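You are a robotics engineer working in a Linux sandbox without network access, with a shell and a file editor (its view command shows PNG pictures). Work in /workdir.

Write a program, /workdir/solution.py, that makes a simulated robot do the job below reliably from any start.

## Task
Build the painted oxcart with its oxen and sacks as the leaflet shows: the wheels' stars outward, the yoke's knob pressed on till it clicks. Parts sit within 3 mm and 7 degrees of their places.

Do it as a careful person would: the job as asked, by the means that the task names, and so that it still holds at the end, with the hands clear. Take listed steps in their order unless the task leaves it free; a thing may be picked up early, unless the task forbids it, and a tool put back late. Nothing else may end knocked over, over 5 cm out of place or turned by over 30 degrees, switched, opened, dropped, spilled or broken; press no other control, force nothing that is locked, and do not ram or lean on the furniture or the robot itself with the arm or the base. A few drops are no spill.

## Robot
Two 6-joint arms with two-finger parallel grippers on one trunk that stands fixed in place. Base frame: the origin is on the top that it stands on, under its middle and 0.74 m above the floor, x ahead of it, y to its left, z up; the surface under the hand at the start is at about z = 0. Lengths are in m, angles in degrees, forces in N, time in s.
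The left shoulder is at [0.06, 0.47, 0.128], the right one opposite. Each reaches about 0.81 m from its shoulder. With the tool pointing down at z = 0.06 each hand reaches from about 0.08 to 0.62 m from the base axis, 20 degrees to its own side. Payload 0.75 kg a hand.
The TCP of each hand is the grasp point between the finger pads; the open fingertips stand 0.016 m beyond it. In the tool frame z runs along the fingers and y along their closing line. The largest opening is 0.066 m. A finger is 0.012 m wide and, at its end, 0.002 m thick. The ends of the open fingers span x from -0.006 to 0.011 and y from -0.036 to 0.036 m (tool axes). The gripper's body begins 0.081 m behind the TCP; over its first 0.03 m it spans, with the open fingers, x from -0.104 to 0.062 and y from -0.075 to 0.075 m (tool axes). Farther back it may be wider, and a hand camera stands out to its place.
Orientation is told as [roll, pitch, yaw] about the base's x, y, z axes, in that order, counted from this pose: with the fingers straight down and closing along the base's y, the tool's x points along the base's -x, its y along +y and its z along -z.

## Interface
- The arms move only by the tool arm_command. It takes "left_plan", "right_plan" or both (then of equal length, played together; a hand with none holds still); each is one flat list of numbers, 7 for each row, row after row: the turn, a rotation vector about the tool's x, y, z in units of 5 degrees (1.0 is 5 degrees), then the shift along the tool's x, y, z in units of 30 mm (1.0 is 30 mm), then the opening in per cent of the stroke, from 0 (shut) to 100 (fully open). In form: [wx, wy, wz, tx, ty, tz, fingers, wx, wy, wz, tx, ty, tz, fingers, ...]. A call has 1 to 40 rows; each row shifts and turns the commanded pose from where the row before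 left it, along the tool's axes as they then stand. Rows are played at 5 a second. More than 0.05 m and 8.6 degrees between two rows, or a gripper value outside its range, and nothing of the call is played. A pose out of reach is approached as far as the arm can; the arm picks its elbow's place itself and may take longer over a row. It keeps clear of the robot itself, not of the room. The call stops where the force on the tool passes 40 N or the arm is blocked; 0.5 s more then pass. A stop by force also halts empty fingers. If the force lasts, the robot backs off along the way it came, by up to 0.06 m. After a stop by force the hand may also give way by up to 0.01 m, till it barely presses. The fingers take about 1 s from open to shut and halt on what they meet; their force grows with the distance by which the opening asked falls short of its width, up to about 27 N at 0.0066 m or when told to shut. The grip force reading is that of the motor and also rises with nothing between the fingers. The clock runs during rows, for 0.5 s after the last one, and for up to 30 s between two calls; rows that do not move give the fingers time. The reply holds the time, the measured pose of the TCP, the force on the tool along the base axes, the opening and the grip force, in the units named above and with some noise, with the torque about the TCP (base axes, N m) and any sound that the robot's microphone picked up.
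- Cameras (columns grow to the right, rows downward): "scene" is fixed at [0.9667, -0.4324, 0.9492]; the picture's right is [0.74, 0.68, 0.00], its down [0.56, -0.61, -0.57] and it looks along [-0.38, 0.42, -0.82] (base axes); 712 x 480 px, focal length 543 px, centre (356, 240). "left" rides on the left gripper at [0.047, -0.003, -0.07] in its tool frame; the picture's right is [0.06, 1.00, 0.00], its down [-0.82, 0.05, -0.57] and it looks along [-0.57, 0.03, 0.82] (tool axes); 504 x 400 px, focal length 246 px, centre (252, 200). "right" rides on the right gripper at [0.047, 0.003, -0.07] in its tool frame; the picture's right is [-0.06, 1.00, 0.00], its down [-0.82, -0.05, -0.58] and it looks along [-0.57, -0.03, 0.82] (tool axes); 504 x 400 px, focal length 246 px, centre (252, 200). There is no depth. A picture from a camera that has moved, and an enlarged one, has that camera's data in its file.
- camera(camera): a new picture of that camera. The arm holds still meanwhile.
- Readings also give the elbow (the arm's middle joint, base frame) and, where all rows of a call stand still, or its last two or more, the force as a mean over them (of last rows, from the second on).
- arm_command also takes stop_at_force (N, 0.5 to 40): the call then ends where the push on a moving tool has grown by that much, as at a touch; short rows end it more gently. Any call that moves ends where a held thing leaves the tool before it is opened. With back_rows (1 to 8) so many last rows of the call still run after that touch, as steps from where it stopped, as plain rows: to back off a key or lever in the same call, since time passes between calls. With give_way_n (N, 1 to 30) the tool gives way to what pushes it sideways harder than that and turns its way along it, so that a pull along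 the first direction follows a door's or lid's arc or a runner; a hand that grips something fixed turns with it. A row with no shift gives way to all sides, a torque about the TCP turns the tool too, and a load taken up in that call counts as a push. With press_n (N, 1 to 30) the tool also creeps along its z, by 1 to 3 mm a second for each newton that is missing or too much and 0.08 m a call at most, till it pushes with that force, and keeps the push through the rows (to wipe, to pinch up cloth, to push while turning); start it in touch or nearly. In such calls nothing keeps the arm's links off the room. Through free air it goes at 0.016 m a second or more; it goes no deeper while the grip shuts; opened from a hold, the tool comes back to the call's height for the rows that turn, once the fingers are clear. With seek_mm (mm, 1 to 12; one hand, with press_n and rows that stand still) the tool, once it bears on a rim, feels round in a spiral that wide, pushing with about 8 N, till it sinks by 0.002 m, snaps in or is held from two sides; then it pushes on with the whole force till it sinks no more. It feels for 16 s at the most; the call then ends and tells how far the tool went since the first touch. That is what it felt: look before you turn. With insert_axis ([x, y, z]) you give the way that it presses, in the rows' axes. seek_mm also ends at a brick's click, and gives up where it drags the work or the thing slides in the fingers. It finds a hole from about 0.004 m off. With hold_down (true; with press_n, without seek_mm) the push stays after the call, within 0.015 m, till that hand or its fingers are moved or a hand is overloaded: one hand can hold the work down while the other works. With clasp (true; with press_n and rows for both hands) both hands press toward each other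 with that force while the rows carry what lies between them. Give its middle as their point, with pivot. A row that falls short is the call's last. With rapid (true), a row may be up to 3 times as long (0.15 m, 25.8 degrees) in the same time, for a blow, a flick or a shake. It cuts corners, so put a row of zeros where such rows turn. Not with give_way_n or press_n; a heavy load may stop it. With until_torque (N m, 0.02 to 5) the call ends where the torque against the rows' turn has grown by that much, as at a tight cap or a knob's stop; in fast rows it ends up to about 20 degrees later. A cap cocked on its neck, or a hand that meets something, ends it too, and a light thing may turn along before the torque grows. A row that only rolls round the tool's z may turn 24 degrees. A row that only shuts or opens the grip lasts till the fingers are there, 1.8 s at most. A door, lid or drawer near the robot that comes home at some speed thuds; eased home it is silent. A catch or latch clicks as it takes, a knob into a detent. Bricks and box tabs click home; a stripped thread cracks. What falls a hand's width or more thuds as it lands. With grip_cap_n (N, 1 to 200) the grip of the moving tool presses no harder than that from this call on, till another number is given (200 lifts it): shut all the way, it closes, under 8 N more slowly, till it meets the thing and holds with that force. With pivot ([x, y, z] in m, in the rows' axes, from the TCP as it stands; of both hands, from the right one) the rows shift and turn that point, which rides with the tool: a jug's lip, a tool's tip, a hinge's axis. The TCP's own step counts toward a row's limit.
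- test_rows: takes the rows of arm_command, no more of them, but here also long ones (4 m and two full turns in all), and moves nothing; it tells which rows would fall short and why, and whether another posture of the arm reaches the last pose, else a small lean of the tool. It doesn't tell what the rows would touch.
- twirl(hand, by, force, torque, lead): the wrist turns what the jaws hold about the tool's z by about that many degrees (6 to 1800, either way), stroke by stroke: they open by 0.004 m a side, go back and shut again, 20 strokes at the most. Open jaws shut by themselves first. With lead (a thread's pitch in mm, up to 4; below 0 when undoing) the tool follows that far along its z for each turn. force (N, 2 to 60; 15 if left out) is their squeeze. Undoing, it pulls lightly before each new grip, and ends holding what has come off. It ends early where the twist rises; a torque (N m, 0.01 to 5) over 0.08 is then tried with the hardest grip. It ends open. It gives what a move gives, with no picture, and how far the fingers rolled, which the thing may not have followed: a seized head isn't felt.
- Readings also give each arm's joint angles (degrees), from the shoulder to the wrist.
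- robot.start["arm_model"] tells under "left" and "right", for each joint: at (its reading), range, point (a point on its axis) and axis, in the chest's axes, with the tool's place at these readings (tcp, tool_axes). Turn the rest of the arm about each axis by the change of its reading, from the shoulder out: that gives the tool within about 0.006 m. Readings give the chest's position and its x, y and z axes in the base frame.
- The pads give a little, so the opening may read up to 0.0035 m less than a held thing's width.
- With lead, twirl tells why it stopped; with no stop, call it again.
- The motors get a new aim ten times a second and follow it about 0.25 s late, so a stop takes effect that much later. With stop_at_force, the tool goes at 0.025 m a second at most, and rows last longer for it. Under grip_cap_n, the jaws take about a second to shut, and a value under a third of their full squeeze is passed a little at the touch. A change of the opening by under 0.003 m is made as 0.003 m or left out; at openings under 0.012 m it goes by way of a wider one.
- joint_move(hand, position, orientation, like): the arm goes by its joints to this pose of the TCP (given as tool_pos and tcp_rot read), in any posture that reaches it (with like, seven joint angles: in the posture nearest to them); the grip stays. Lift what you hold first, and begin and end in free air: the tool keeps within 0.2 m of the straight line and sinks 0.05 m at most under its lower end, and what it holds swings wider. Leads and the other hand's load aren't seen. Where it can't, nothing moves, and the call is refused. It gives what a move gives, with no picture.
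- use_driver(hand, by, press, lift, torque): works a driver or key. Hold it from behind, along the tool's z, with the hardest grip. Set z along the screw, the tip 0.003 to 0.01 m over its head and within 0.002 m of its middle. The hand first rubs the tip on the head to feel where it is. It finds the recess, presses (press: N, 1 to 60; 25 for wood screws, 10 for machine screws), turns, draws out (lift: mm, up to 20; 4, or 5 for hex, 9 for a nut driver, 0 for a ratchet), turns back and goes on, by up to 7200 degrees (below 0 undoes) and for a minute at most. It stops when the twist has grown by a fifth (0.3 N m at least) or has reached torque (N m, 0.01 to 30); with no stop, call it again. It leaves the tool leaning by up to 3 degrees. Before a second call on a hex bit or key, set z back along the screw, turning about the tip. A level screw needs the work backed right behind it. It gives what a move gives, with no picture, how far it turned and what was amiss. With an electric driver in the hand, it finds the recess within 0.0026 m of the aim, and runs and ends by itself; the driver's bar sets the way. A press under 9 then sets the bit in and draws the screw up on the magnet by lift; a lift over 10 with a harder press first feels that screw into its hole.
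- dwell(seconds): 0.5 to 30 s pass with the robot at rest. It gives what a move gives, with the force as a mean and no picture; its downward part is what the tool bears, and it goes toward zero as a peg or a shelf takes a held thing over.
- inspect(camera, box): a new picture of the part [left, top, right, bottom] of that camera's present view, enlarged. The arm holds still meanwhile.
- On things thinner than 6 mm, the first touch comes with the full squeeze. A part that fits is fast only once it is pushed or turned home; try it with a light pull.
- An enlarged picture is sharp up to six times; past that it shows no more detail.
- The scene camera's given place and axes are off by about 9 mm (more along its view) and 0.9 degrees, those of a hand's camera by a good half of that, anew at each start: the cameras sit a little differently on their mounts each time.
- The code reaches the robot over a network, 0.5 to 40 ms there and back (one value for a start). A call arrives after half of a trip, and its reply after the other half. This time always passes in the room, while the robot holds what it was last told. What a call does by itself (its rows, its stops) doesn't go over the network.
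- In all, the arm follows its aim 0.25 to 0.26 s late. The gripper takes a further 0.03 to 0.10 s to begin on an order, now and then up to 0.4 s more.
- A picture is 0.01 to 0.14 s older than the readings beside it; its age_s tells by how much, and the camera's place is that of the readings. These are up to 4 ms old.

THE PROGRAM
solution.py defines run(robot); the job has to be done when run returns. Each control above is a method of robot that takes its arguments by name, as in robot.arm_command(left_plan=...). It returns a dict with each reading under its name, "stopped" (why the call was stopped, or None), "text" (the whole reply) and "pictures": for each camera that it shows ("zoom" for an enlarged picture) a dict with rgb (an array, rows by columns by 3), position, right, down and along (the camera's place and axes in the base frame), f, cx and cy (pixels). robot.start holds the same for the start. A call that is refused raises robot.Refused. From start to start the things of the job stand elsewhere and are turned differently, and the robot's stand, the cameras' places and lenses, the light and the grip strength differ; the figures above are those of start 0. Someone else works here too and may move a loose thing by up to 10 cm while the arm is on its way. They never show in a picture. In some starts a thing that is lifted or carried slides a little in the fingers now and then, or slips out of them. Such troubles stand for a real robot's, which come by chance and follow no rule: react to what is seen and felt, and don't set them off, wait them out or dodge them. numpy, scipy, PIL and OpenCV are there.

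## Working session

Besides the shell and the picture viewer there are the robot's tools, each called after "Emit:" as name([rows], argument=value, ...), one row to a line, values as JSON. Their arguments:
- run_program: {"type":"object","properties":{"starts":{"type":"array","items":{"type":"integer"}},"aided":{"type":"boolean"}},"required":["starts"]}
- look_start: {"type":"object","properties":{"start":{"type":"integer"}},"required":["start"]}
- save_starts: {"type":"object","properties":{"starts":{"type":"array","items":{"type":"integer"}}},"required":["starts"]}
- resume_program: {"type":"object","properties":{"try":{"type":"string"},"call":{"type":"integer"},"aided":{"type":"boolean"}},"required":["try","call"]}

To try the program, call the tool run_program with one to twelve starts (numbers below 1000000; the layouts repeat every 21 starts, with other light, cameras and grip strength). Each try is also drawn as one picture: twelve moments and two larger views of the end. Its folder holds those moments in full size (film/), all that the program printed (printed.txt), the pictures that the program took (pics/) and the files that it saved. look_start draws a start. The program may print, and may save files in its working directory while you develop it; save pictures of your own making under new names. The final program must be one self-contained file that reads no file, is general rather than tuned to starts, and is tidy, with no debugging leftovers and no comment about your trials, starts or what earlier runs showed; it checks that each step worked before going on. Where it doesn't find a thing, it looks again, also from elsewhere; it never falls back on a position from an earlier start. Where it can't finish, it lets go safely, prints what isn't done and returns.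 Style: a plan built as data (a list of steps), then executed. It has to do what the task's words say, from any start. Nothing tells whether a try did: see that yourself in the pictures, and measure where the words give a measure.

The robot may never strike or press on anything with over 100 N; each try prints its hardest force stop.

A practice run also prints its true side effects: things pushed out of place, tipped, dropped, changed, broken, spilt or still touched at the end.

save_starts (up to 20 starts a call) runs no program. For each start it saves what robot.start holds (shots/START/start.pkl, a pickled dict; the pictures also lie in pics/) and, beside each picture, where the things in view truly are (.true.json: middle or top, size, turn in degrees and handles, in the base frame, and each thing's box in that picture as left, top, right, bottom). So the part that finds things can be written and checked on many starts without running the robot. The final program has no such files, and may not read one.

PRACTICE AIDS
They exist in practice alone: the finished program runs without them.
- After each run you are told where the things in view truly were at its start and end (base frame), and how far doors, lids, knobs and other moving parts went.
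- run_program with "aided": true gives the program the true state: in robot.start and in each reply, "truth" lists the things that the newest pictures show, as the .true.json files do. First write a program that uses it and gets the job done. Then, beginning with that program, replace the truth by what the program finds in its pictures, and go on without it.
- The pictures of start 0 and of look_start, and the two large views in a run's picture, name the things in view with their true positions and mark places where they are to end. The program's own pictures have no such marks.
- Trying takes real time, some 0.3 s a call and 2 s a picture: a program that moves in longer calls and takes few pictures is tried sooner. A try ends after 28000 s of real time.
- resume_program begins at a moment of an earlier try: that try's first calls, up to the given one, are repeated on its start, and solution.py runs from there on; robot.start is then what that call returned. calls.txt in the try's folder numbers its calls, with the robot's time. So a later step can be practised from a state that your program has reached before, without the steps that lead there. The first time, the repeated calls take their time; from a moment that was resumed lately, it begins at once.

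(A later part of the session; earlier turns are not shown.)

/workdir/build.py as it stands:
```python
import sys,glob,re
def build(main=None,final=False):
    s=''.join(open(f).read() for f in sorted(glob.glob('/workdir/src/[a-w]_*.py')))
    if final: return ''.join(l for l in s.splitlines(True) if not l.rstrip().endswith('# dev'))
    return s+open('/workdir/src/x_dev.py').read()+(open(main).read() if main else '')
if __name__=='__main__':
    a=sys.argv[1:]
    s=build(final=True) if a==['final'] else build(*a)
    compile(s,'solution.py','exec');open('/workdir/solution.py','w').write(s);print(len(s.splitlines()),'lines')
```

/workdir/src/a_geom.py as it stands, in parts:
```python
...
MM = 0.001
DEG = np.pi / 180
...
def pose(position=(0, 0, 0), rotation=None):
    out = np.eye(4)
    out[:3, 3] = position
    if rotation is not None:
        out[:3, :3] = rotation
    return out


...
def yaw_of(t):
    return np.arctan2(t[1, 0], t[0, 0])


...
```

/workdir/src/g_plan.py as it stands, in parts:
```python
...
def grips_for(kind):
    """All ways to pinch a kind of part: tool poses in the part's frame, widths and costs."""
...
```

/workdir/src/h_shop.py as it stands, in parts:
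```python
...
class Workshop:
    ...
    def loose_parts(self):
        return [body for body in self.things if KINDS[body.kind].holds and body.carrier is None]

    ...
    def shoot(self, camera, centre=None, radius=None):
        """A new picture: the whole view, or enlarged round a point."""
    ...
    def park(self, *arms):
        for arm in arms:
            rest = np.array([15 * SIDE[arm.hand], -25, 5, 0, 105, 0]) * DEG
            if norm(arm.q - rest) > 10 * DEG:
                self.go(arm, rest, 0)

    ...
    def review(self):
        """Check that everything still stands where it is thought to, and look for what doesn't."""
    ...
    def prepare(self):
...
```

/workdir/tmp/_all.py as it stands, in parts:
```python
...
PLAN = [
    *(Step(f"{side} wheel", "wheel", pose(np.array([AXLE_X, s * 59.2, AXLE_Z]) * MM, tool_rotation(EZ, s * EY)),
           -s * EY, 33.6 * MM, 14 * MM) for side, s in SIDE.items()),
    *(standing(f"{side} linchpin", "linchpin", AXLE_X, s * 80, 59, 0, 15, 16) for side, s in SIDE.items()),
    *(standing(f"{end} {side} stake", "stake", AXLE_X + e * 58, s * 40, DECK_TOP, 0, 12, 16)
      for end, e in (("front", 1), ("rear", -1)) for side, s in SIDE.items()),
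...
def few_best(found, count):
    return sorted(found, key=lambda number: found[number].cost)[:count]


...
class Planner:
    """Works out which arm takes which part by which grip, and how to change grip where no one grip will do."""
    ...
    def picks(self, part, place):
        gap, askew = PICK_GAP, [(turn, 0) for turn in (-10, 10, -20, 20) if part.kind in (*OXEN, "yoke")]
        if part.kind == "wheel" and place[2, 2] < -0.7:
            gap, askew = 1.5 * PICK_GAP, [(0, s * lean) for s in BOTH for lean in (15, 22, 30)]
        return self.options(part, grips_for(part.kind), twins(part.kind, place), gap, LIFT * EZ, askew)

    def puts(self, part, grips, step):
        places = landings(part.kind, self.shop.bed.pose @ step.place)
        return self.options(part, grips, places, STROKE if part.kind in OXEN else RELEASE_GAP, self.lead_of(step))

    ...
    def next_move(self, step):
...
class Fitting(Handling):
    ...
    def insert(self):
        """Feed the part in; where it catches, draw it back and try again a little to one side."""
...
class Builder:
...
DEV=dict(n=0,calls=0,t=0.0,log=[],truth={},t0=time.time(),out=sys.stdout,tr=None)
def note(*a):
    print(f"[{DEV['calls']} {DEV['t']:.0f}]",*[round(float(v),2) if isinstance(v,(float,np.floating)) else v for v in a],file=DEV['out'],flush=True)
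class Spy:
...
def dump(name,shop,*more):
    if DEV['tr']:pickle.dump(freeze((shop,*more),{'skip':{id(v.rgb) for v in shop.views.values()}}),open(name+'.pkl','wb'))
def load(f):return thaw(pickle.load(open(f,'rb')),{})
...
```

```bash
cd /workdir && cat src/j_work.py src/k_run.py src/x_dev.py; cat tmp/t3.py tmp/e6.py L.py
```

```text
# ---------------------------------------------------------------- carrying out a move

IN_HAND = spread(3, 3, 3, 2, 2, 2)


def offset_from(shop, step, part):
    """How far the part still has to go along the step's way, how far it is beside that, and its angle."""
    goal, way = shop.bed.pose @ step.place, shop.bed.pose[:3, :3] @ step.way
    left = (goal[:3, 3] - part.pose[:3, 3]) @ way
    return left, norm(part.pose[:3, 3] + way * left - goal[:3, 3]), mismatch(part.kind, goal, part.pose)[1]


def on_its_way(shop, step, part):
    left, aside, angle = offset_from(shop, step, part)
    return left < step.depth + step.lead + 5 * MM and aside < 5 * MM and angle < 15 * DEG


class Handling:
    """One arm at work on one part."""

    def __init__(self, shop, move):
        self.shop, self.move, self.arm, self.part, self.step = shop, move, move.arm, move.part, move.step

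    def watch(self, doubt, closely=False):
        """Measure the part together with the tool and the bed."""
        if self.shop.look(self.arm, self.part, doubt, closely).credit(self.part) < 0.3:
            if self.part is not self.arm.held or not self.arm.holds_something():
                self.shop.lose(self.part)
                raise Trouble(f"the {self.part.kind} isn't where it should be")

    def withdraw(self, by):
        start = self.arm.tool.pose
        for share in (0.2, 0.5, 1):
            self.arm.glide(shifted(start, by * share), 5 * MM)

    def close_on(self):
        """Bring the open jaws round the part, correcting by looks on the way, and shut them."""
        arm, part, pick = self.arm, self.part, self.move.pick
        grip = self.move.grip if part.carrier else inv(part.pose) @ pick.tool
        arm.opening = pick.opening
        self.shop.travel(arm, shifted(part.pose @ grip, pick.way_out * STAND_OFF))
        for share in (0.7, 0.4, 0.15, 0):
            if share in (0.7, 0.15):
                self.watch(FREE, closely=share == 0.7 and part.shape.radius < 0.02)
                distance, angle = gap_between(part.pose @ grip, pick.tool)
                if distance > 0.015 or angle > 15 * DEG:
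                    raise Trouble(f"the {part.kind} lies otherwise than it seemed")
            arm.glide(shifted(part.pose @ grip, pick.way_out * STAND_OFF * share), 6 * MM)
            arm.way_out = pick.way_out * STAND_OFF * (1 - share)
        arm.settle(part.pose @ grip)
        miss = carry(inv(arm.tool.pose) @ part.pose @ grip, PINCH) - PINCH
        arm.grip(0)
        note("grasp miss", miss / MM, "width", arm.width / MM, self.move.width / MM)  # dev
        if not arm.holds_something() or abs(arm.width - self.move.width - 2 * MM) > 10 * MM:
            arm.grip(pick.opening)
            raise Trouble(f"the jaws didn't get hold of the {part.kind}")
        arm.held, part.carrier, part.local = part, arm.tool, shifted(inv(self.move.grip), miss * [1, 0, 1])

    def take(self):
        arm, part = self.arm, self.part
        self.close_on()
        if not (self.step and self.step.depth and on_its_way(self.shop, self.step, part)):
            skin, heights = carry(part.pose, part.shape.skin(4 * MM)), LIFT + np.arange(4) * 0.015
            room = clearance(skin + np.multiply.outer(heights, EZ)[:, None], self.shop.around(part), 5 * MM).min(1)
            self.withdraw(EZ * heights[room.argmax()])
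        arm.way_out = None
        self.watch(FREE)
        note("in hand", twist_between(inv(self.move.grip), part.local) / TWIST_UNITS)  # dev

    def hand_over(self):
        arm, put = self.arm, self.move.put
        self.shop.travel(arm, put.tool)
        arm.settle(put.tool, 3 * MM)
        taking = Handling(self.shop, self.move.receiver)
        taking.close_on()
        arm.held = taking.arm.way_out = None
        arm.grip(put.opening)
        self.withdraw(put.way_out * 1.5 * STAND_OFF)
        self.shop.park(arm)
        taking.watch(FREE, closely=True)


class Fitting(Handling):
    """Sets a held part in its place."""

    def __init__(self, shop, move):
        super().__init__(shop, move)
        self.goal = Frame(inv(shop.bed.pose) @ move.put.tool @ inv(move.grip), shop.bed)

    @property
    def way(self):
        return self.shop.bed.pose[:3, :3] @ self.step.way

    def aim(self, back, aside=0.0):
        """The tool pose that holds the part this far before its place."""
        return shifted(self.goal.pose, aside - self.way * back) @ inv(self.part.local)

    def to_go(self):
        return (self.goal.pose[:3, 3] - self.part.pose[:3, 3]) @ self.way

    def off_line(self):
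        return self.part.pose[:3, 3] + self.way * self.to_go() - self.goal.pose[:3, 3]

    def tilt(self):
        return twist_between(self.goal.pose, self.part.pose)[:3]

    def measure(self, closely=True):
        self.watch(IN_HAND, closely)
        if self.arm.joints(self.aim(0))[1] > LONGEST_SPAN + 6 * MM:
            raise Trouble(f"the {self.part.kind} can't be set in from this grip")

    def feed(self, until, aside=0.0):
        """Go in by steps, small ones where the part meets something, till it is that near or goes no further."""
        stalls, depth = 0, self.step.depth
        while self.to_go() > until + 0.5 * MM and stalls < (3 if self.to_go() > 2.5 * MM else 2):
            left = self.to_go()
            stride = np.clip(min(abs(left - depth), left) / 2, 2 * MM, 12 * MM if left > depth else 8 * MM)
            back = max(left - stride, until - 0.3 * MM) - 1.5 * MM * stalls
            self.arm.glide(self.aim(back, aside), 3 * MM, 0.5 * (back > depth))
            self.arm.way_out = self.way * min(self.to_go() - depth - self.step.lead, 0)
            stalls = stalls + 1 if left - self.to_go() < 0.5 * MM else 0
            note("  feed", self.to_go() / MM, self.off_line() / MM, self.tilt() / DEG)  # dev

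    def insert(self):
        """Feed the part in; where it catches, draw it back and try again a little to one side."""
        arm, depth = self.arm, self.step.depth
        across, aside = np.linalg.svd(self.way[None])[2][1:], np.zeros(3)
        self.feed(depth + 6 * MM)
        self.measure()
        for attempt in range(1, 15):
            for until in [depth - 8 * MM] * int(self.to_go() > depth - 5 * MM > 0.025) + [0]:
                self.feed(until, aside * (self.to_go() > depth))
                self.measure()
                dip = np.cross(self.way, self.tilt())
                caught = self.to_go() + norm(dip) * self.part.shape.radius * (depth > 0.02) > max(depth - 3.5 * MM, 3 * MM)
                if caught:
                    break
            note("try", attempt, self.to_go() / MM, self.off_line() / MM, self.tilt() / DEG, "in hand", twist_between(inv(self.move.grip), self.part.local) / TWIST_UNITS)  # dev
            if not caught and self.is_home(attempt):
                return
            aside = 0.25 * MM * (attempt - 1) ** 0.5 * np.array([np.cos(2.4 * attempt), np.sin(2.4 * attempt)]) @ across
            if self.part.kind in ("side", "gate") and norm(dip) > 1.5 * DEG:
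                aside = aside / 2 + 0.9 * MM * unit(dip)
            back = max(self.to_go(), depth * caught) + 5 * MM + norm(dip) * self.part.shape.radius * caught
            arm.glide(shifted(arm.tool.pose, self.way * (self.to_go() - back)), 3 * MM, 0)
            arm.glide(self.aim(back, aside * caught), 3 * MM, 0.4 * (back > depth))
        raise Trouble(f"the {self.part.kind} doesn't go in")

    def is_home(self, attempt):
        """Whether the part may be let go; one that is well in an upright seat drops the last bit by itself."""
        if not self.step.depth:
            return self.step.name == "a free place" or norm(self.off_line()) < (0.8 + 0.2 * attempt) * MM
        if self.part.kind == "wheel":
            return self.to_go() < (0.7 + 0.2 * attempt) * MM
        return self.to_go() < (1.5 + 1.5 * attempt) * MM

    def press_home(self):
        """Bear down on the knob harder and harder till it clicks."""
        arm = self.arm
        arm.heard = ""
        for force in (5, 10, 15, 20, 25, 29, 33):
            arm.lean(self.way * force, self.part.middle)
            note("! press", force, self.to_go() / MM, self.off_line() / MM, self.tilt() / DEG)  # dev
            if "click" in arm.heard:
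                return True
        return False

    def set_in(self):
        """Returns whether the part was seen (and the knob heard) to end in its place."""
        arm, part, step, put = self.arm, self.part, self.step, self.move.put
        if not on_its_way(self.shop, step, part) or norm(self.tilt()) > 20 * DEG:
            self.shop.travel(arm, self.aim(step.depth + step.lead))
            self.measure(closely=False)
            arm.settle(self.aim(step.depth + step.lead), 2 * MM, 2)
        self.insert()
        clicked = part.kind != "knob" or self.press_home()
        arm.relax()
        part.ride_on(None)
        if part.kind in OXEN + SNUG and step.depth:
            part.pose = nearest_twin(part.kind, self.shop.bed.pose @ step.place, part.pose)
        arm.held, arm.way_out = None, put.way_out * STAND_OFF
        arm.grip(put.opening)
        self.withdraw(arm.way_out)
        arm.way_out = None
        self.watch(IN_HAND, closely=True)
        note("left at", twist_between(nearest_twin(part.kind, step.place, self.goal.local), inv(self.shop.bed.pose) @ part.pose) / TWIST_UNITS)  # dev
        return clicked


# ---------------------------------------------------------------- working through the plan

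class Builder:
    TRIES_A_STEP = 14

    def __init__(self, robot):
        self.shop = Workshop(robot)
        self.planner, self.arms = Planner(self.shop), list(self.shop.arms.values())
        self.placed, self.clicked, self.home = {}, False, None

    def open_steps(self):
        return [step for step in PLAN if step.name not in self.placed or self.placed[step.name].carrier is not self.shop.bed]

    def sits(self, step, part):
        left, aside, angle = offset_from(self.shop, step, part)
        return abs(left) < 2.6 * MM and aside < (3 if part.kind in SNUG else 2.3) * MM and angle < 6.5 * DEG

    def tick_off(self, step):
        """Count the step as done if a part of its kind sits in its place."""
        for part in self.shop.loose_parts():
            if part.kind == step.kind and self.sits(step, part) and (self.clicked or part.kind != "knob"):
                part.ride_on(self.shop.bed)
                part.local = step.place if part.kind in SNUG else part.local
                self.placed = {name: other for name, other in self.placed.items() if other is not part}
                self.placed[step.name] = part
                return True
        return False

    def push_bed(self, push):
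        """Slide the bed sideways with the shut fingertips, following it in the pictures."""
        shop, arm, stance = self.shop, push.arm, push.stance
        note("! push", arm.hand, push.by / MM, carry(inv(shop.bed.pose), stance.tool[:3, 3]) / MM, push.cost)  # dev
        arm.opening, touch = 0.0, Frame(inv(shop.bed.pose) @ stance.tool, shop.bed)
        shop.travel(arm, shifted(stance.tool, stance.way_out * STAND_OFF))
        shop.look(arm)
        start, way = touch.pose, unit(push.by)
        for share in (0.5, 0.2, 0):
            arm.glide(shifted(start, stance.way_out * STAND_OFF * share))
        arm.way_out, asked, gone = stance.way_out * STAND_OFF - way * 0.01, 0.0, 0.0
        while gone < norm(push.by) + 0.008 and asked < gone + 0.05:
            asked += 0.007
            arm.glide(shifted(start, way * asked), 4 * MM, 0)
            gone = (arm.tool.pose[:3, 3] - start[:3, 3]) @ way
            note("  push", asked / MM, (arm.tool.pose[:3, 3] - start[:3, 3]) / MM)  # dev
        self.back_out(arm)

    def back_out(self, arm):
        by, arm.way_out = arm.way_out, None
        if by is not None:
            arm.relax()
            arm.glide(shifted(arm.tool.pose, by), 5 * MM, 0)

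    def recover(self):
        """Get the hands out of the work, and look for what has fallen from them."""
        for arm in self.arms:
            if arm.held and not arm.holds_something():
                self.shop.lose(arm.held)
            self.back_out(arm)
        if self.shop.lost:
            self.shop.search()

    def advance(self, step):
        """Do the next thing that the step needs."""
        shop, carrying = self.shop, any(arm.held for arm in self.arms)
        if not carrying:
            shop.review()
            if self.open_steps()[0] is not step or self.tick_off(step):
                return
            push = self.planner.next_push(step, self.home)
            if push:
                return self.push_bed(push)
        dump(f"at{DEV['calls']}", shop, self)  # dev
        move = self.planner.next_move(step)
        if move.arm is None:
            raise Trouble(f"there is no way to bring the {step.name} to its place")
        note("STEP", "PUT" if carrying else "GET", step.name, "HAND" if move.receiver else "" if move.step is step else "STOP", move.part.kind * (move.part.kind != step.kind), move.arm.hand[0].upper(), move.cost, "z", move.put.tool[:3, 2], "x", move.put.tool[:3, 0])  # dev
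        if not carrying:
            Handling(shop, move).take()
        elif move.receiver:
            Handling(shop, move).hand_over()
        else:
            fitting = Fitting(shop, move)
            self.clicked = fitting.set_in() and move.step is step and step.kind == "knob"
            if move.step is step and not self.tick_off(step) and shop.view(move.arm, move.part.middle, 0.16):
                fitting.watch(IN_HAND, closely=True)

    def build(self):
        tries, troubled = Counter(), False
        while self.open_steps() and tries[self.open_steps()[0].name] < self.TRIES_A_STEP:
            step = self.open_steps()[0]
            tries[step.name] += 1
            try:
                if troubled:
                    self.recover()
                    self.shop.review()
                troubled = False
                self.advance(step)
            except Trouble as trouble:
                note("TROUBLE", trouble)  # dev
                print(f"{step.name}: {trouble}")
                troubled = True

import pickle,sys,os
np.set_printoptions(precision=2,suppress=True,linewidth=200)
DEV=dict(n=0,calls=0,t=0.0,log=[],truth={},t0=time.time(),out=sys.stdout,tr=None)
def note(*a):
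    print(f"[{DEV['calls']} {DEV['t']:.0f}]",*[round(float(v),2) if isinstance(v,(float,np.floating)) else v for v in a],file=DEV['out'],flush=True)
class Spy:
    def __init__(s,r):
        s.r=r;s.start=r.start;s.Refused=r.Refused;DEV['out']=open('out.txt','w');DEV['tr']=open('trace.txt','w')
    def __getattr__(s,k):
        def f(**a):
            r=getattr(s.r,k)(**a);DEV['calls']+=1;DEV['t']=r.get('t',DEV['t'])
            if r.get('truth'):DEV['truth']=r['truth']
            return r
        return f
    def __getstate__(s):return {}
    def __setstate__(s,d):pass
def trace(arm,r):
    h=arm.hand
    if DEV['tr']:print(DEV['calls'],h,arm.tool.pose[:3,3]/MM,arm.q/DEG,'w',r[h+'_width'],r[h+'_grip_force'],'F',r[h+'_wrist_force'],'b',arm.bias/DEG,r['stopped'] or '',r.get('sound',''),file=DEV['tr'],flush=True)
    if r['stopped'] or r.get('sound') or any(w in r['text'] for w in('click','thud','sound')):note('HEARD',r['stopped'],[l for l in r['text'].splitlines() if any(w in l for w in('click','thud','sound'))])
def overlay(picture,show,bodies,k=1,g=0.8,count=500):
    im=(255*(picture.rgb/255.)**g).astype(np.uint8)
    if k!=1:im=cv2.resize(im,None,fx=k,fy=k,interpolation=cv2.INTER_CUBIC)
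    for b in show:
        s=outline(picture,b,bodies,count) if picture.may_show(b) else None
        if s is None: continue
        u=((picture.project(s[0])[0]+.5)*k-.5).round().astype(int);im[u[:,1],u[:,0]]=(0,255,255)
    return im
def freeze(o,memo):
    """plain-data copy of the model"""
    if isinstance(o,Shape) or isinstance(o,Spy):return None
    if isinstance(o,tuple) and hasattr(o,'_fields'):return {'__nt':type(o).__name__,'v':[freeze(v,memo) for v in o]}
    if isinstance(o,(list,tuple,set)):return type(o)(freeze(v,memo) for v in o) if not isinstance(o,set) else {'__set':[freeze(v,memo) for v in o]}
    if isinstance(o,dict):return {'__d':[(freeze(k,memo),freeze(v,memo)) for k,v in o.items()]}
    if isinstance(o,np.ndarray) and o.dtype==np.uint8 and o.ndim==3:return {'__im':cv2.imencode('.jpg',o,[cv2.IMWRITE_JPEG_QUALITY,96,cv2.IMWRITE_JPEG_SAMPLING_FACTOR,cv2.IMWRITE_JPEG_SAMPLING_FACTOR_444])[1]} if id(o) not in memo.get('skip',()) else None
    if type(o).__name__ in globals() and hasattr(o,'__dict__'):
        if id(o) not in memo:
            d=memo[id(o)]={'__c':type(o).__name__};d['v']={k:freeze(v,memo) for k,v in o.__dict__.items()}
        return memo[id(o)]
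    return o
def thaw(o,memo):
    if isinstance(o,(list,tuple)):return type(o)(thaw(v,memo) for v in o)
    if not isinstance(o,dict):return o
    if '__nt' in o:return globals()[o['__nt']](*thaw(o['v'],memo))
    if '__set' in o:return set(thaw(o['__set'],memo))
    if '__d' in o:return {thaw(k,memo):thaw(v,memo) for k,v in o['__d']}
    if '__im' in o:return cv2.imdecode(o['__im'],1)
    if id(o) not in memo:
        x=memo[id(o)]=object.__new__(globals()[o['__c']]);x.__dict__.update({k:thaw(v,memo) for k,v in o['v'].items()})
        if isinstance(x,Body):x.shape=SHAPES[x.kind]
    return memo[id(o)]
def dump(name,shop,*more):
    if DEV['tr']:pickle.dump(freeze((shop,*more),{'skip':{id(v.rgb) for v in shop.views.values()}}),open(name+'.pkl','wb'))
def load(f):return thaw(pickle.load(open(f,'rb')),{})
def show(shop,arm,pictures,marks,parts,result):
    DEV['n']+=1
    note(f"look{DEV['n']}",arm.hand,'dtool',twist_between(arm.tool_at(arm.q),arm.tool.pose)/TWIST_UNITS,'share',result.share(marks,arm.eye),result.share(marks,shop.scene),*[f"{p.kind} {result.share([p],arm.eye):.2f}/{result.share([p],shop.scene):.2f}" for p in parts])
    dump(f"look{DEV['n']:03d}",shop,arm,pictures,marks,parts,DEV['truth'])
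from L import *
def sim(shop,steps=PLAN):
    P=Planner(shop);o='';home=shop.bed.pose
    for a in P.arms:a.way_out=None
    for s in steps:
        for k in range(9):
            if not any(a.held for a in P.arms):
                p=P.next_push(s,home)
                if p:
                    c=carry(inv(shop.bed.pose)@p.stance.tool,TIP);pt,pv=min(PUSH_POINTS,key=lambda x:abs(x[0][0]-c[0]/MM));pv=pose(EX*pv*MM)
                    shop.bed.pose=shop.bed.pose@pv@flat_pose(0,0,0,np.sign(c[1])*norm(p.by)/(pv[0,3]-pt[0]*MM))@inv(pv);o+=f' PUSH{p.arm.hand[0]}({pt[0]},{p.by[1]/MM:.0f})';continue
            m=P.next_move(s)
            if m.arm is None:
                o+=f' [{s.name}:X{"" if any(b.kind==s.kind and b.carrier is not shop.bed for b in shop.things) else "-"}]';shop.things.append(Body(s.kind,s.place,shop.bed))
                for a in P.arms:
                    if a.held:shop.things.remove(a.held);a.held=None
                break
            if m.receiver and m.arm.held:o+=f' H{m.cost:.0f}';m.arm.held=None;m=m.receiver
            if not m.arm.held:m.arm.held=m.part;m.part.carrier=m.arm.tool;m.part.local=inv(m.grip);c0=m.pick.cost;continue
            m.arm.held=m.part.carrier=None;m.part.pose=shop.bed.pose@m.step.place
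            if m.step is not s or m.cost+c0>4:o+=f" {m.part.kind[:3]}{m.arm.hand[0].upper()}{c0:.0f}+{m.put.cost:.0f}"+('' if m.step is s else '>')
            if m.step is s:m.part.ride_on(shop.bed);break
        else:o+=' LOOP'
    return o
if __name__=='__main__':
  for f in sys.argv[1:]:
    t=time.time();print(f,sim(load(f'tmp/lay{f}.pkl')[0]),round(time.time()-t),flush=True)
def run(robot):
    import traceback
    robot=Spy(robot);shop=Workshop(robot)
    for arm in shop.arms.values():
        arm.glide(shifted(arm.tool.pose,[0,0,max(0.0,.31-arm.tool.pose[2,3])]),.03,0);shop.park(arm)
    shop.survey()
    for arm in shop.arms.values():
        shop.calibrate(arm);shop.park(arm)
    dump('state',shop,shop.shoot('scene',shop.bed.middle,.36),DEV['truth']);P=Planner(shop)
    for s in PLAN:
        for k in range(3):
            m=P.next_move(s);dump(f"at{DEV['calls']}",shop)
            if m.arm is None:note('NO MOVE',s.name);break
            note('STEP',s.name,m.step.name,m.part.kind,m.arm.hand,m.cost,'z',m.put.tool[:3,2],'x',m.put.tool[:3,0]);H=Handling(shop,m)
            try:
                H.take();H.set_in();H.let_go()
                if m.step is s:m.part.ride_on(shop.bed);break
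            except Trouble as e:
                note('TROUBLE',e);arm=m.arm;arm.relax();arm.grip(m.pick.opening);arm.glide(shifted(arm.tool.pose,m.put.way_out*.05));arm.held=None;shop.things.remove(m.part);break
    for arm in shop.arms.values():shop.park(arm)
    dump('end',shop,shop.shoot('scene',shop.bed.middle,.16));note('end',time.time()-DEV['t0'])
import os;os.environ['OMP_NUM_THREADS']=os.environ['OPENBLAS_NUM_THREADS']='1'
import sys;sys.path.insert(0,'/workdir')
from dev import save,sheet,glob,json,loadpic
from build import build
open('/workdir/tmp/_all.py','w').write(build());exec(compile(build(),'/workdir/tmp/_all.py','exec'))
def R(n,s):return glob.glob(f'/workdir/runs/{int(n):03d}_*start{s}')[0]
def lookpic(run,k,which=(0,1,2,3),h=400):
    shop,arm,P,marks,parts,tr=load(f'{run}/look{int(k):03d}.pkl')
    o=[overlay(P[i],shop.things+arm.fingers,shop.in_sight()) for i in which if i<len(P)]
    return [i[40:440,104:608] if i.shape[0]==480 else i for i in o]
def wire(p,bodies,g=.55):
    im=(255*(p.rgb/255.)**g).astype(np.uint8)
    for b in bodies:
        for e in b.shape.edges:
            u=p.project(carry(b.pose,e[:6].reshape(2,3)))[0].round().astype(int);cv2.line(im,tuple(u[0].tolist()),tuple(u[1].tolist()),(0,255,255),1)
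    return im
class Fake:
    def __init__(s,n):s.start=pickle.load(open(f'/workdir/shots/{n}/start.pkl','rb'))
    def camera(s,camera):return s.start
    def inspect(s,camera,box):
        p=dict(s.start['pictures'][camera]);h,w=p['rgb'].shape[:2];k=w/(box[2]-box[0])
        p.update(rgb=cv2.warpAffine(np.asarray(p['rgb']),np.array([[k,0,(.5-box[0])*k-.5],[0,k,(.5-box[1])*k-.5]]),(w,h),flags=cv2.INTER_CUBIC),f=p['f']*k,cx=(p['cx']-box[0])*k,cy=(p['cy']-box[1])*k)
        q=shrunk(Picture(p,None),1.5/k);p.update(rgb=q.rgb,f=q.f,cx=q.centre[0]+.5,cy=q.centre[1]+.5);return {'pictures':{'zoom':p}}
```

View /workdir/start0/pics/000_scene.png

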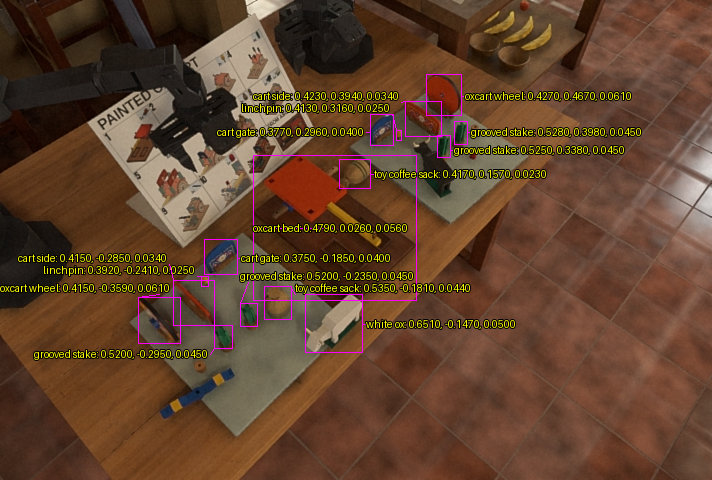

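```bash
cd /workdir && sed -i 's/m.part.local=inv(m.grip);c0=m.pick.cost;continue/m.part.local=inv(m.grip);m.arm.width=m.width-MM;c0=m.pick.cost;continue/' tmp/t3.py && (./py tmp/t3.py 0 1 2 3 4 5 6 7 8 9 > tmp/o1.txt 2>&1 & ./py tmp/t3.py 10 11 12 13 14 15 16 17 18 19 > tmp/o2.txt 2>&1; wait; cat tmp/o1.txt tmp/o2.txt)
```

```text
0  whiR7+1> blaL0+0> H12 knoL2+7 26
1  sidR1+4 [right side:X] whiR0+1> [black ox:X] PUSHl(70,-46) H18 H13 knoL0+0> knoR3+2 18
2  linL3+1> [right linchpin:X-] [white ox:X-] PUSHl(70,-46) yokR5+2 knoL0+0> knoL2+5 22
3  [left wheel:X] [right linchpin:X] whiR1+0> [black ox:X] PUSHl(140,-45) yokR3+2 [knob:X] 10
4  whiR4+3 blaL1+0> PUSHr(70,45) H9 knoL6+2 14
5  linL1+2> linR4+3 [right linchpin:X-] staR2+3 staL2+5 sidR2+3 PUSHl(-142,-46) H21 H11 sacL1+3 whiR2+3 blaL1+0> 24
6  whiL1+1> whiR1+3 blaL3+1> PUSHr(70,30) H10 13
7  [right linchpin:X-] whiR5+0> blaL0+1> PUSHl(140,-62) yokR4+2 knoL3+4 12
8  linL1+2> [right linchpin:X-] staR2+3 staR1+1> staL2+2 [right side:X] gatL4+2 whiR3+3 [yoke:X-] 14
9  [right linchpin:X-] sidL2+2 [white ox:X-] [black ox:X] PUSHr(-142,62) yokR4+5 [knob:X] 21
10  linR5+0> [rear right stake:X] whiR2+1> [black ox:X] PUSHr(70,46) H12 [knob:X] 22
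11  sacL1+1> [right side:X] [front gate:X] PUSHr(-142,15) [white ox:X] [black ox:X] [yoke:X] [knob:X] 19
12  sidR3+2 H9 [white ox:X] H11 [knob:X] 20
13  PUSHl(140,-40) PUSHr(0,15) wheL7+5 [left linchpin:X] linL1+2> PUSHr(140,62) staR2+2 [rear right stake:X] PUSHl(140,-72) sidR3+5 [right side:X] gatR3+2 [rear gate:X] sacR1+3 H12 whiR2+3 blaL6+1> 24
14  [right linchpin:X] staR2+4 sidL2+4 PUSHr(0,29) H21 H13 gatL0+4 blaL0+0> [knob:X] 14
15  [left linchpin:X] [white ox:X-] yokR3+6 [knob:X-] 12
16  gatR2+2 PUSHl(70,-45) whiR1+0> [black ox:X] yokR1+1> yokR5+6 [knob:X] 51
17  whiR1+4 PUSHr(70,30) H10 knoL3+2 9
18  [rear left stake:X] [rear right stake:X] sidR1+3 whiR0+1> blaL1+1> yokR4+2 knoL2+6 16
19  wheR1+4 [right side:X] [white ox:X] blaL1+1> PUSHl(70,-46) yokR4+6 knoL0+0> knoL2+6 30
```

```bash
cd /workdir && cat > tmp/t9.py <<'EOF'
from L import *
sys.path.insert(0,'tmp');from t3 import sim
def state(f,name):
    shop=load(f'tmp/lay{f}.pkl')[0];k=[s.name for s in PLAN].index(name)
    print(sim(shop,PLAN[:k]));return shop,Planner(shop),PLAN[k]
def summ(o,g):
    for a,f in o.items():
        print('   ',a.hand,len(f),[(int(n),round(f[n].cost,1)) for n in few_best(f,10)])
if __name__=='__main__':
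  for a in sys.argv[1:]:
    f,name=a.split(':');shop,P,s=state(f,name);print(a,shop.bed.pose[:3,3],yaw_of(shop.bed.pose)/DEG)
    for p in shop.loose_parts():
        if p.kind==s.kind:
            print(p.kind,p.pose[:3,3]/MM,p.pose[:3,2]);g=grips_for(p.kind);summ(P.picks(p,p.pose),g);print('  puts');summ(P.puts(p,g,s),g)
    m=P.next_move(s);print(m.cost,m.arm and m.arm.hand,m.step and m.step.name)
EOF
./py tmp/t9.py "18:rear left stake" "1:right side" "15:left linchpin" "14:right linchpin"
```

```text
18:rear left stake [ 0.49 -0.   -0.  ] -6.189274922578945
stake [-123.49  378.     24.  ] [0. 0. 1.]
    left 0 []
    right 0 []
  puts
    left 240 [(24, np.float64(0.3)), (138, np.float64(0.3)), (21, np.float64(0.3)), (141, np.float64(0.3)), (144, np.float64(0.5)), (18, np.float64(0.5)), (357, np.float64(0.6)), (237, np.float64(0.6)), (129, np.float64(0.7)), (33, np.float64(0.7))]
    right 138 [(18, np.float64(0.5)), (144, np.float64(0.5)), (147, np.float64(0.5)), (15, np.float64(0.5)), (231, np.float64(0.8)), (363, np.float64(0.8)), (150, np.float64(0.9)), (12, np.float64(0.9)), (234, np.float64(0.9)), (360, np.float64(0.9))]
stake [-162.22  332.17   24.  ] [0. 0. 1.]
    left 0 []
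    right 0 []
  puts
    left 240 [(24, np.float64(0.3)), (138, np.float64(0.3)), (21, np.float64(0.3)), (141, np.float64(0.3)), (144, np.float64(0.5)), (18, np.float64(0.5)), (357, np.float64(0.6)), (237, np.float64(0.6)), (129, np.float64(0.7)), (33, np.float64(0.7))]
    right 138 [(18, np.float64(0.5)), (144, np.float64(0.5)), (147, np.float64(0.5)), (15, np.float64(0.5)), (231, np.float64(0.8)), (363, np.float64(0.8)), (150, np.float64(0.9)), (12, np.float64(0.9)), (234, np.float64(0.9)), (360, np.float64(0.9))]
inf None None
 sidR1+4
1:right side [ 0.51 -0.01  0.  ] -1.770403876226866
side [423.38 327.99  10.  ] [-0.  0.  1.]
    left 127 [(189, np.float64(0.0)), (81, np.float64(0.0)), (84, np.float64(0.0)), (186, np.float64(0.0)), (192, np.float64(0.0)), (78, np.float64(0.0)), (183, np.float64(0.1)), (87, np.float64(0.1)), (75, np.float64(0.1)), (195, np.float64(0.1))]
    right 0 []
  puts
    left 0 []
    right 73 [(201, np.float64(0.8)), (69, np.float64(0.8)), (72, np.float64(1.0)), (198, np.float64(1.0)), (204, np.float64(1.0)), (66, np.float64(1.0)), (90, np.float64(1.1)), (180, np.float64(1.1)), (199, np.float64(1.4)), (73, np.float64(1.4))]
inf None None

15:left linchpin [ 0.49  0.01 -0.  ] -5.503197573112681
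linchpin [ 486.56 -308.67    9.85] [ 0.04 -0.01  1.  ]
    left 0 []
    right 48 [(46, np.float64(0.0)), (8, np.float64(0.0)), (47, np.float64(0.1)), (7, np.float64(0.1)), (45, np.float64(0.1)), (9, np.float64(0.1)), (44, np.float64(0.2)), (10, np.float64(0.2)), (48, np.float64(0.3)), (6, np.float64(0.3))]
  puts
    left 61 [(47, np.float64(0.4)), (7, np.float64(0.4)), (8, np.float64(0.5)), (46, np.float64(0.5)), (48, np.float64(0.6)), (6, np.float64(0.6)), (12, np.float64(0.7)), (42, np.float64(0.7)), (11, np.float64(0.7)), (43, np.float64(0.7))]
    right 0 []
inf None None

14:right linchpin [ 0.47 -0.02 -0.  ] -168.1091150911018
linchpin [375.72 237.63  14.18] [0.56 0.81 0.16]
    left 0 []
    right 0 []
  puts
    left 48 [(48, np.float64(0.6)), (6, np.float64(0.6)), (5, np.float64(0.6)), (49, np.float64(0.6)), (13, np.float64(0.9)), (41, np.float64(0.9)), (42, np.float64(0.9)), (12, np.float64(0.9)), (50, np.float64(1.0)), (4, np.float64(1.0))]
    right 0 []
inf None None
```

```bash
cd /workdir && cat build.py ed.py sm.py v.py && cat > tmp/e7.py <<'EOF'
def run(robot):
    import traceback
    robot=Spy(robot);b=Builder(robot);shop=b.shop
    try:
        shop.prepare();shop.park(*b.arms);shop.review()
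    except Exception: note(traceback.format_exc());print(traceback.format_exc()[-300:])
    dump('state',shop,shop.shoot('scene',shop.bed.middle,.36),DEV['truth'])
    print('lost',[p.kind for p in shop.lost],DEV['calls'],round(time.time()-DEV['t0']))
EOF
python3 build.py tmp/e7.py
```

```text
import sys,glob,re
def build(main=None,final=False):
    s=''.join(open(f).read() for f in sorted(glob.glob('/workdir/src/[a-w]_*.py')))
    if final: return ''.join(l for l in s.splitlines(True) if not l.rstrip().endswith('# dev'))
    return s+open('/workdir/src/x_dev.py').read()+(open(main).read() if main else '')
if __name__=='__main__':
    a=sys.argv[1:]
    s=build(final=True) if a==['final'] else build(*a)
    compile(s,'solution.py','exec');open('/workdir/solution.py','w').write(s);print(len(s.splitlines()),'lines')
def sub(f,a,b):
    f='/workdir/src/'+[x for x in __import__('os').listdir('/workdir/src') if x.startswith(f+'_')][0]
    s=open(f).read(); assert s.count(a)==1,(f,a,s.count(a)); open(f,'w').write(s.replace(a,b))
def cut(f,a,b,new):
    """replace from the start of a up to the start of b (None: end)"""
    f='/workdir/src/'+[x for x in __import__('os').listdir('/workdir/src') if x.startswith(f+'_')][0]
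    s=open(f).read(); assert s.count(a)==1,(f,a,s.count(a)); i=s.index(a); j=s.index(b,i+len(a)) if b else len(s); open(f,'w').write(s[:i]+new+s[j:])
import sys,glob,re
# condensed log: sm.py RUN [starts]
for d in sorted(glob.glob(f'/workdir/runs/{int(sys.argv[1]):03d}_*')):
    if sys.argv[2:] and d.split('start')[-1] not in sys.argv[2:]:continue
    o='== '+d.split('/')[-1]
    for l in open(d+'/out.txt'):
        m=re.match(r'\[(\d+) (\d+)\] (.*)',l)
        if not m:continue
        c,t,x=m.groups();x=re.sub(r' +',' ',x).replace('[ ','[');num=lambda s:[float(v) for v in re.findall(r'-?\d+\.?\d*(?:e-?\d+)?',s)]
        if x.startswith('look'):lk=x.split()[0][4:]
        elif x.startswith('STEP'):o+=f"\n{c} L{lk} "+x[5:].split(' z ')[0].replace('a stop on the table','STOP')+':'
        elif x.startswith('try'):o+=f" {num(x)[1]:.1f}"
        elif x.startswith('left at'):v=num(x);o+=f" => {max(map(abs,v[:3])):.0f}d {v[3]:.1f} {v[4]:.1f} {v[5]:.1f}"
        elif x.split()[0] in('TROUBLE','NO','HEARD','end','!'):o+=f" <{c} L{lk} {x[:75]}>"
    print(o)
from L import *
# v.py run start which looks...
a=sys.argv;w=[int(c) for c in a[3]];ims=[i for k in a[4:] for i in lookpic(R(a[1],a[2]),k,w)]
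save('/workdir/tmp/m1.png',sheet(ims,3 if len(ims)%3==0 or len(ims)>4 else 2))
1997 lines
```

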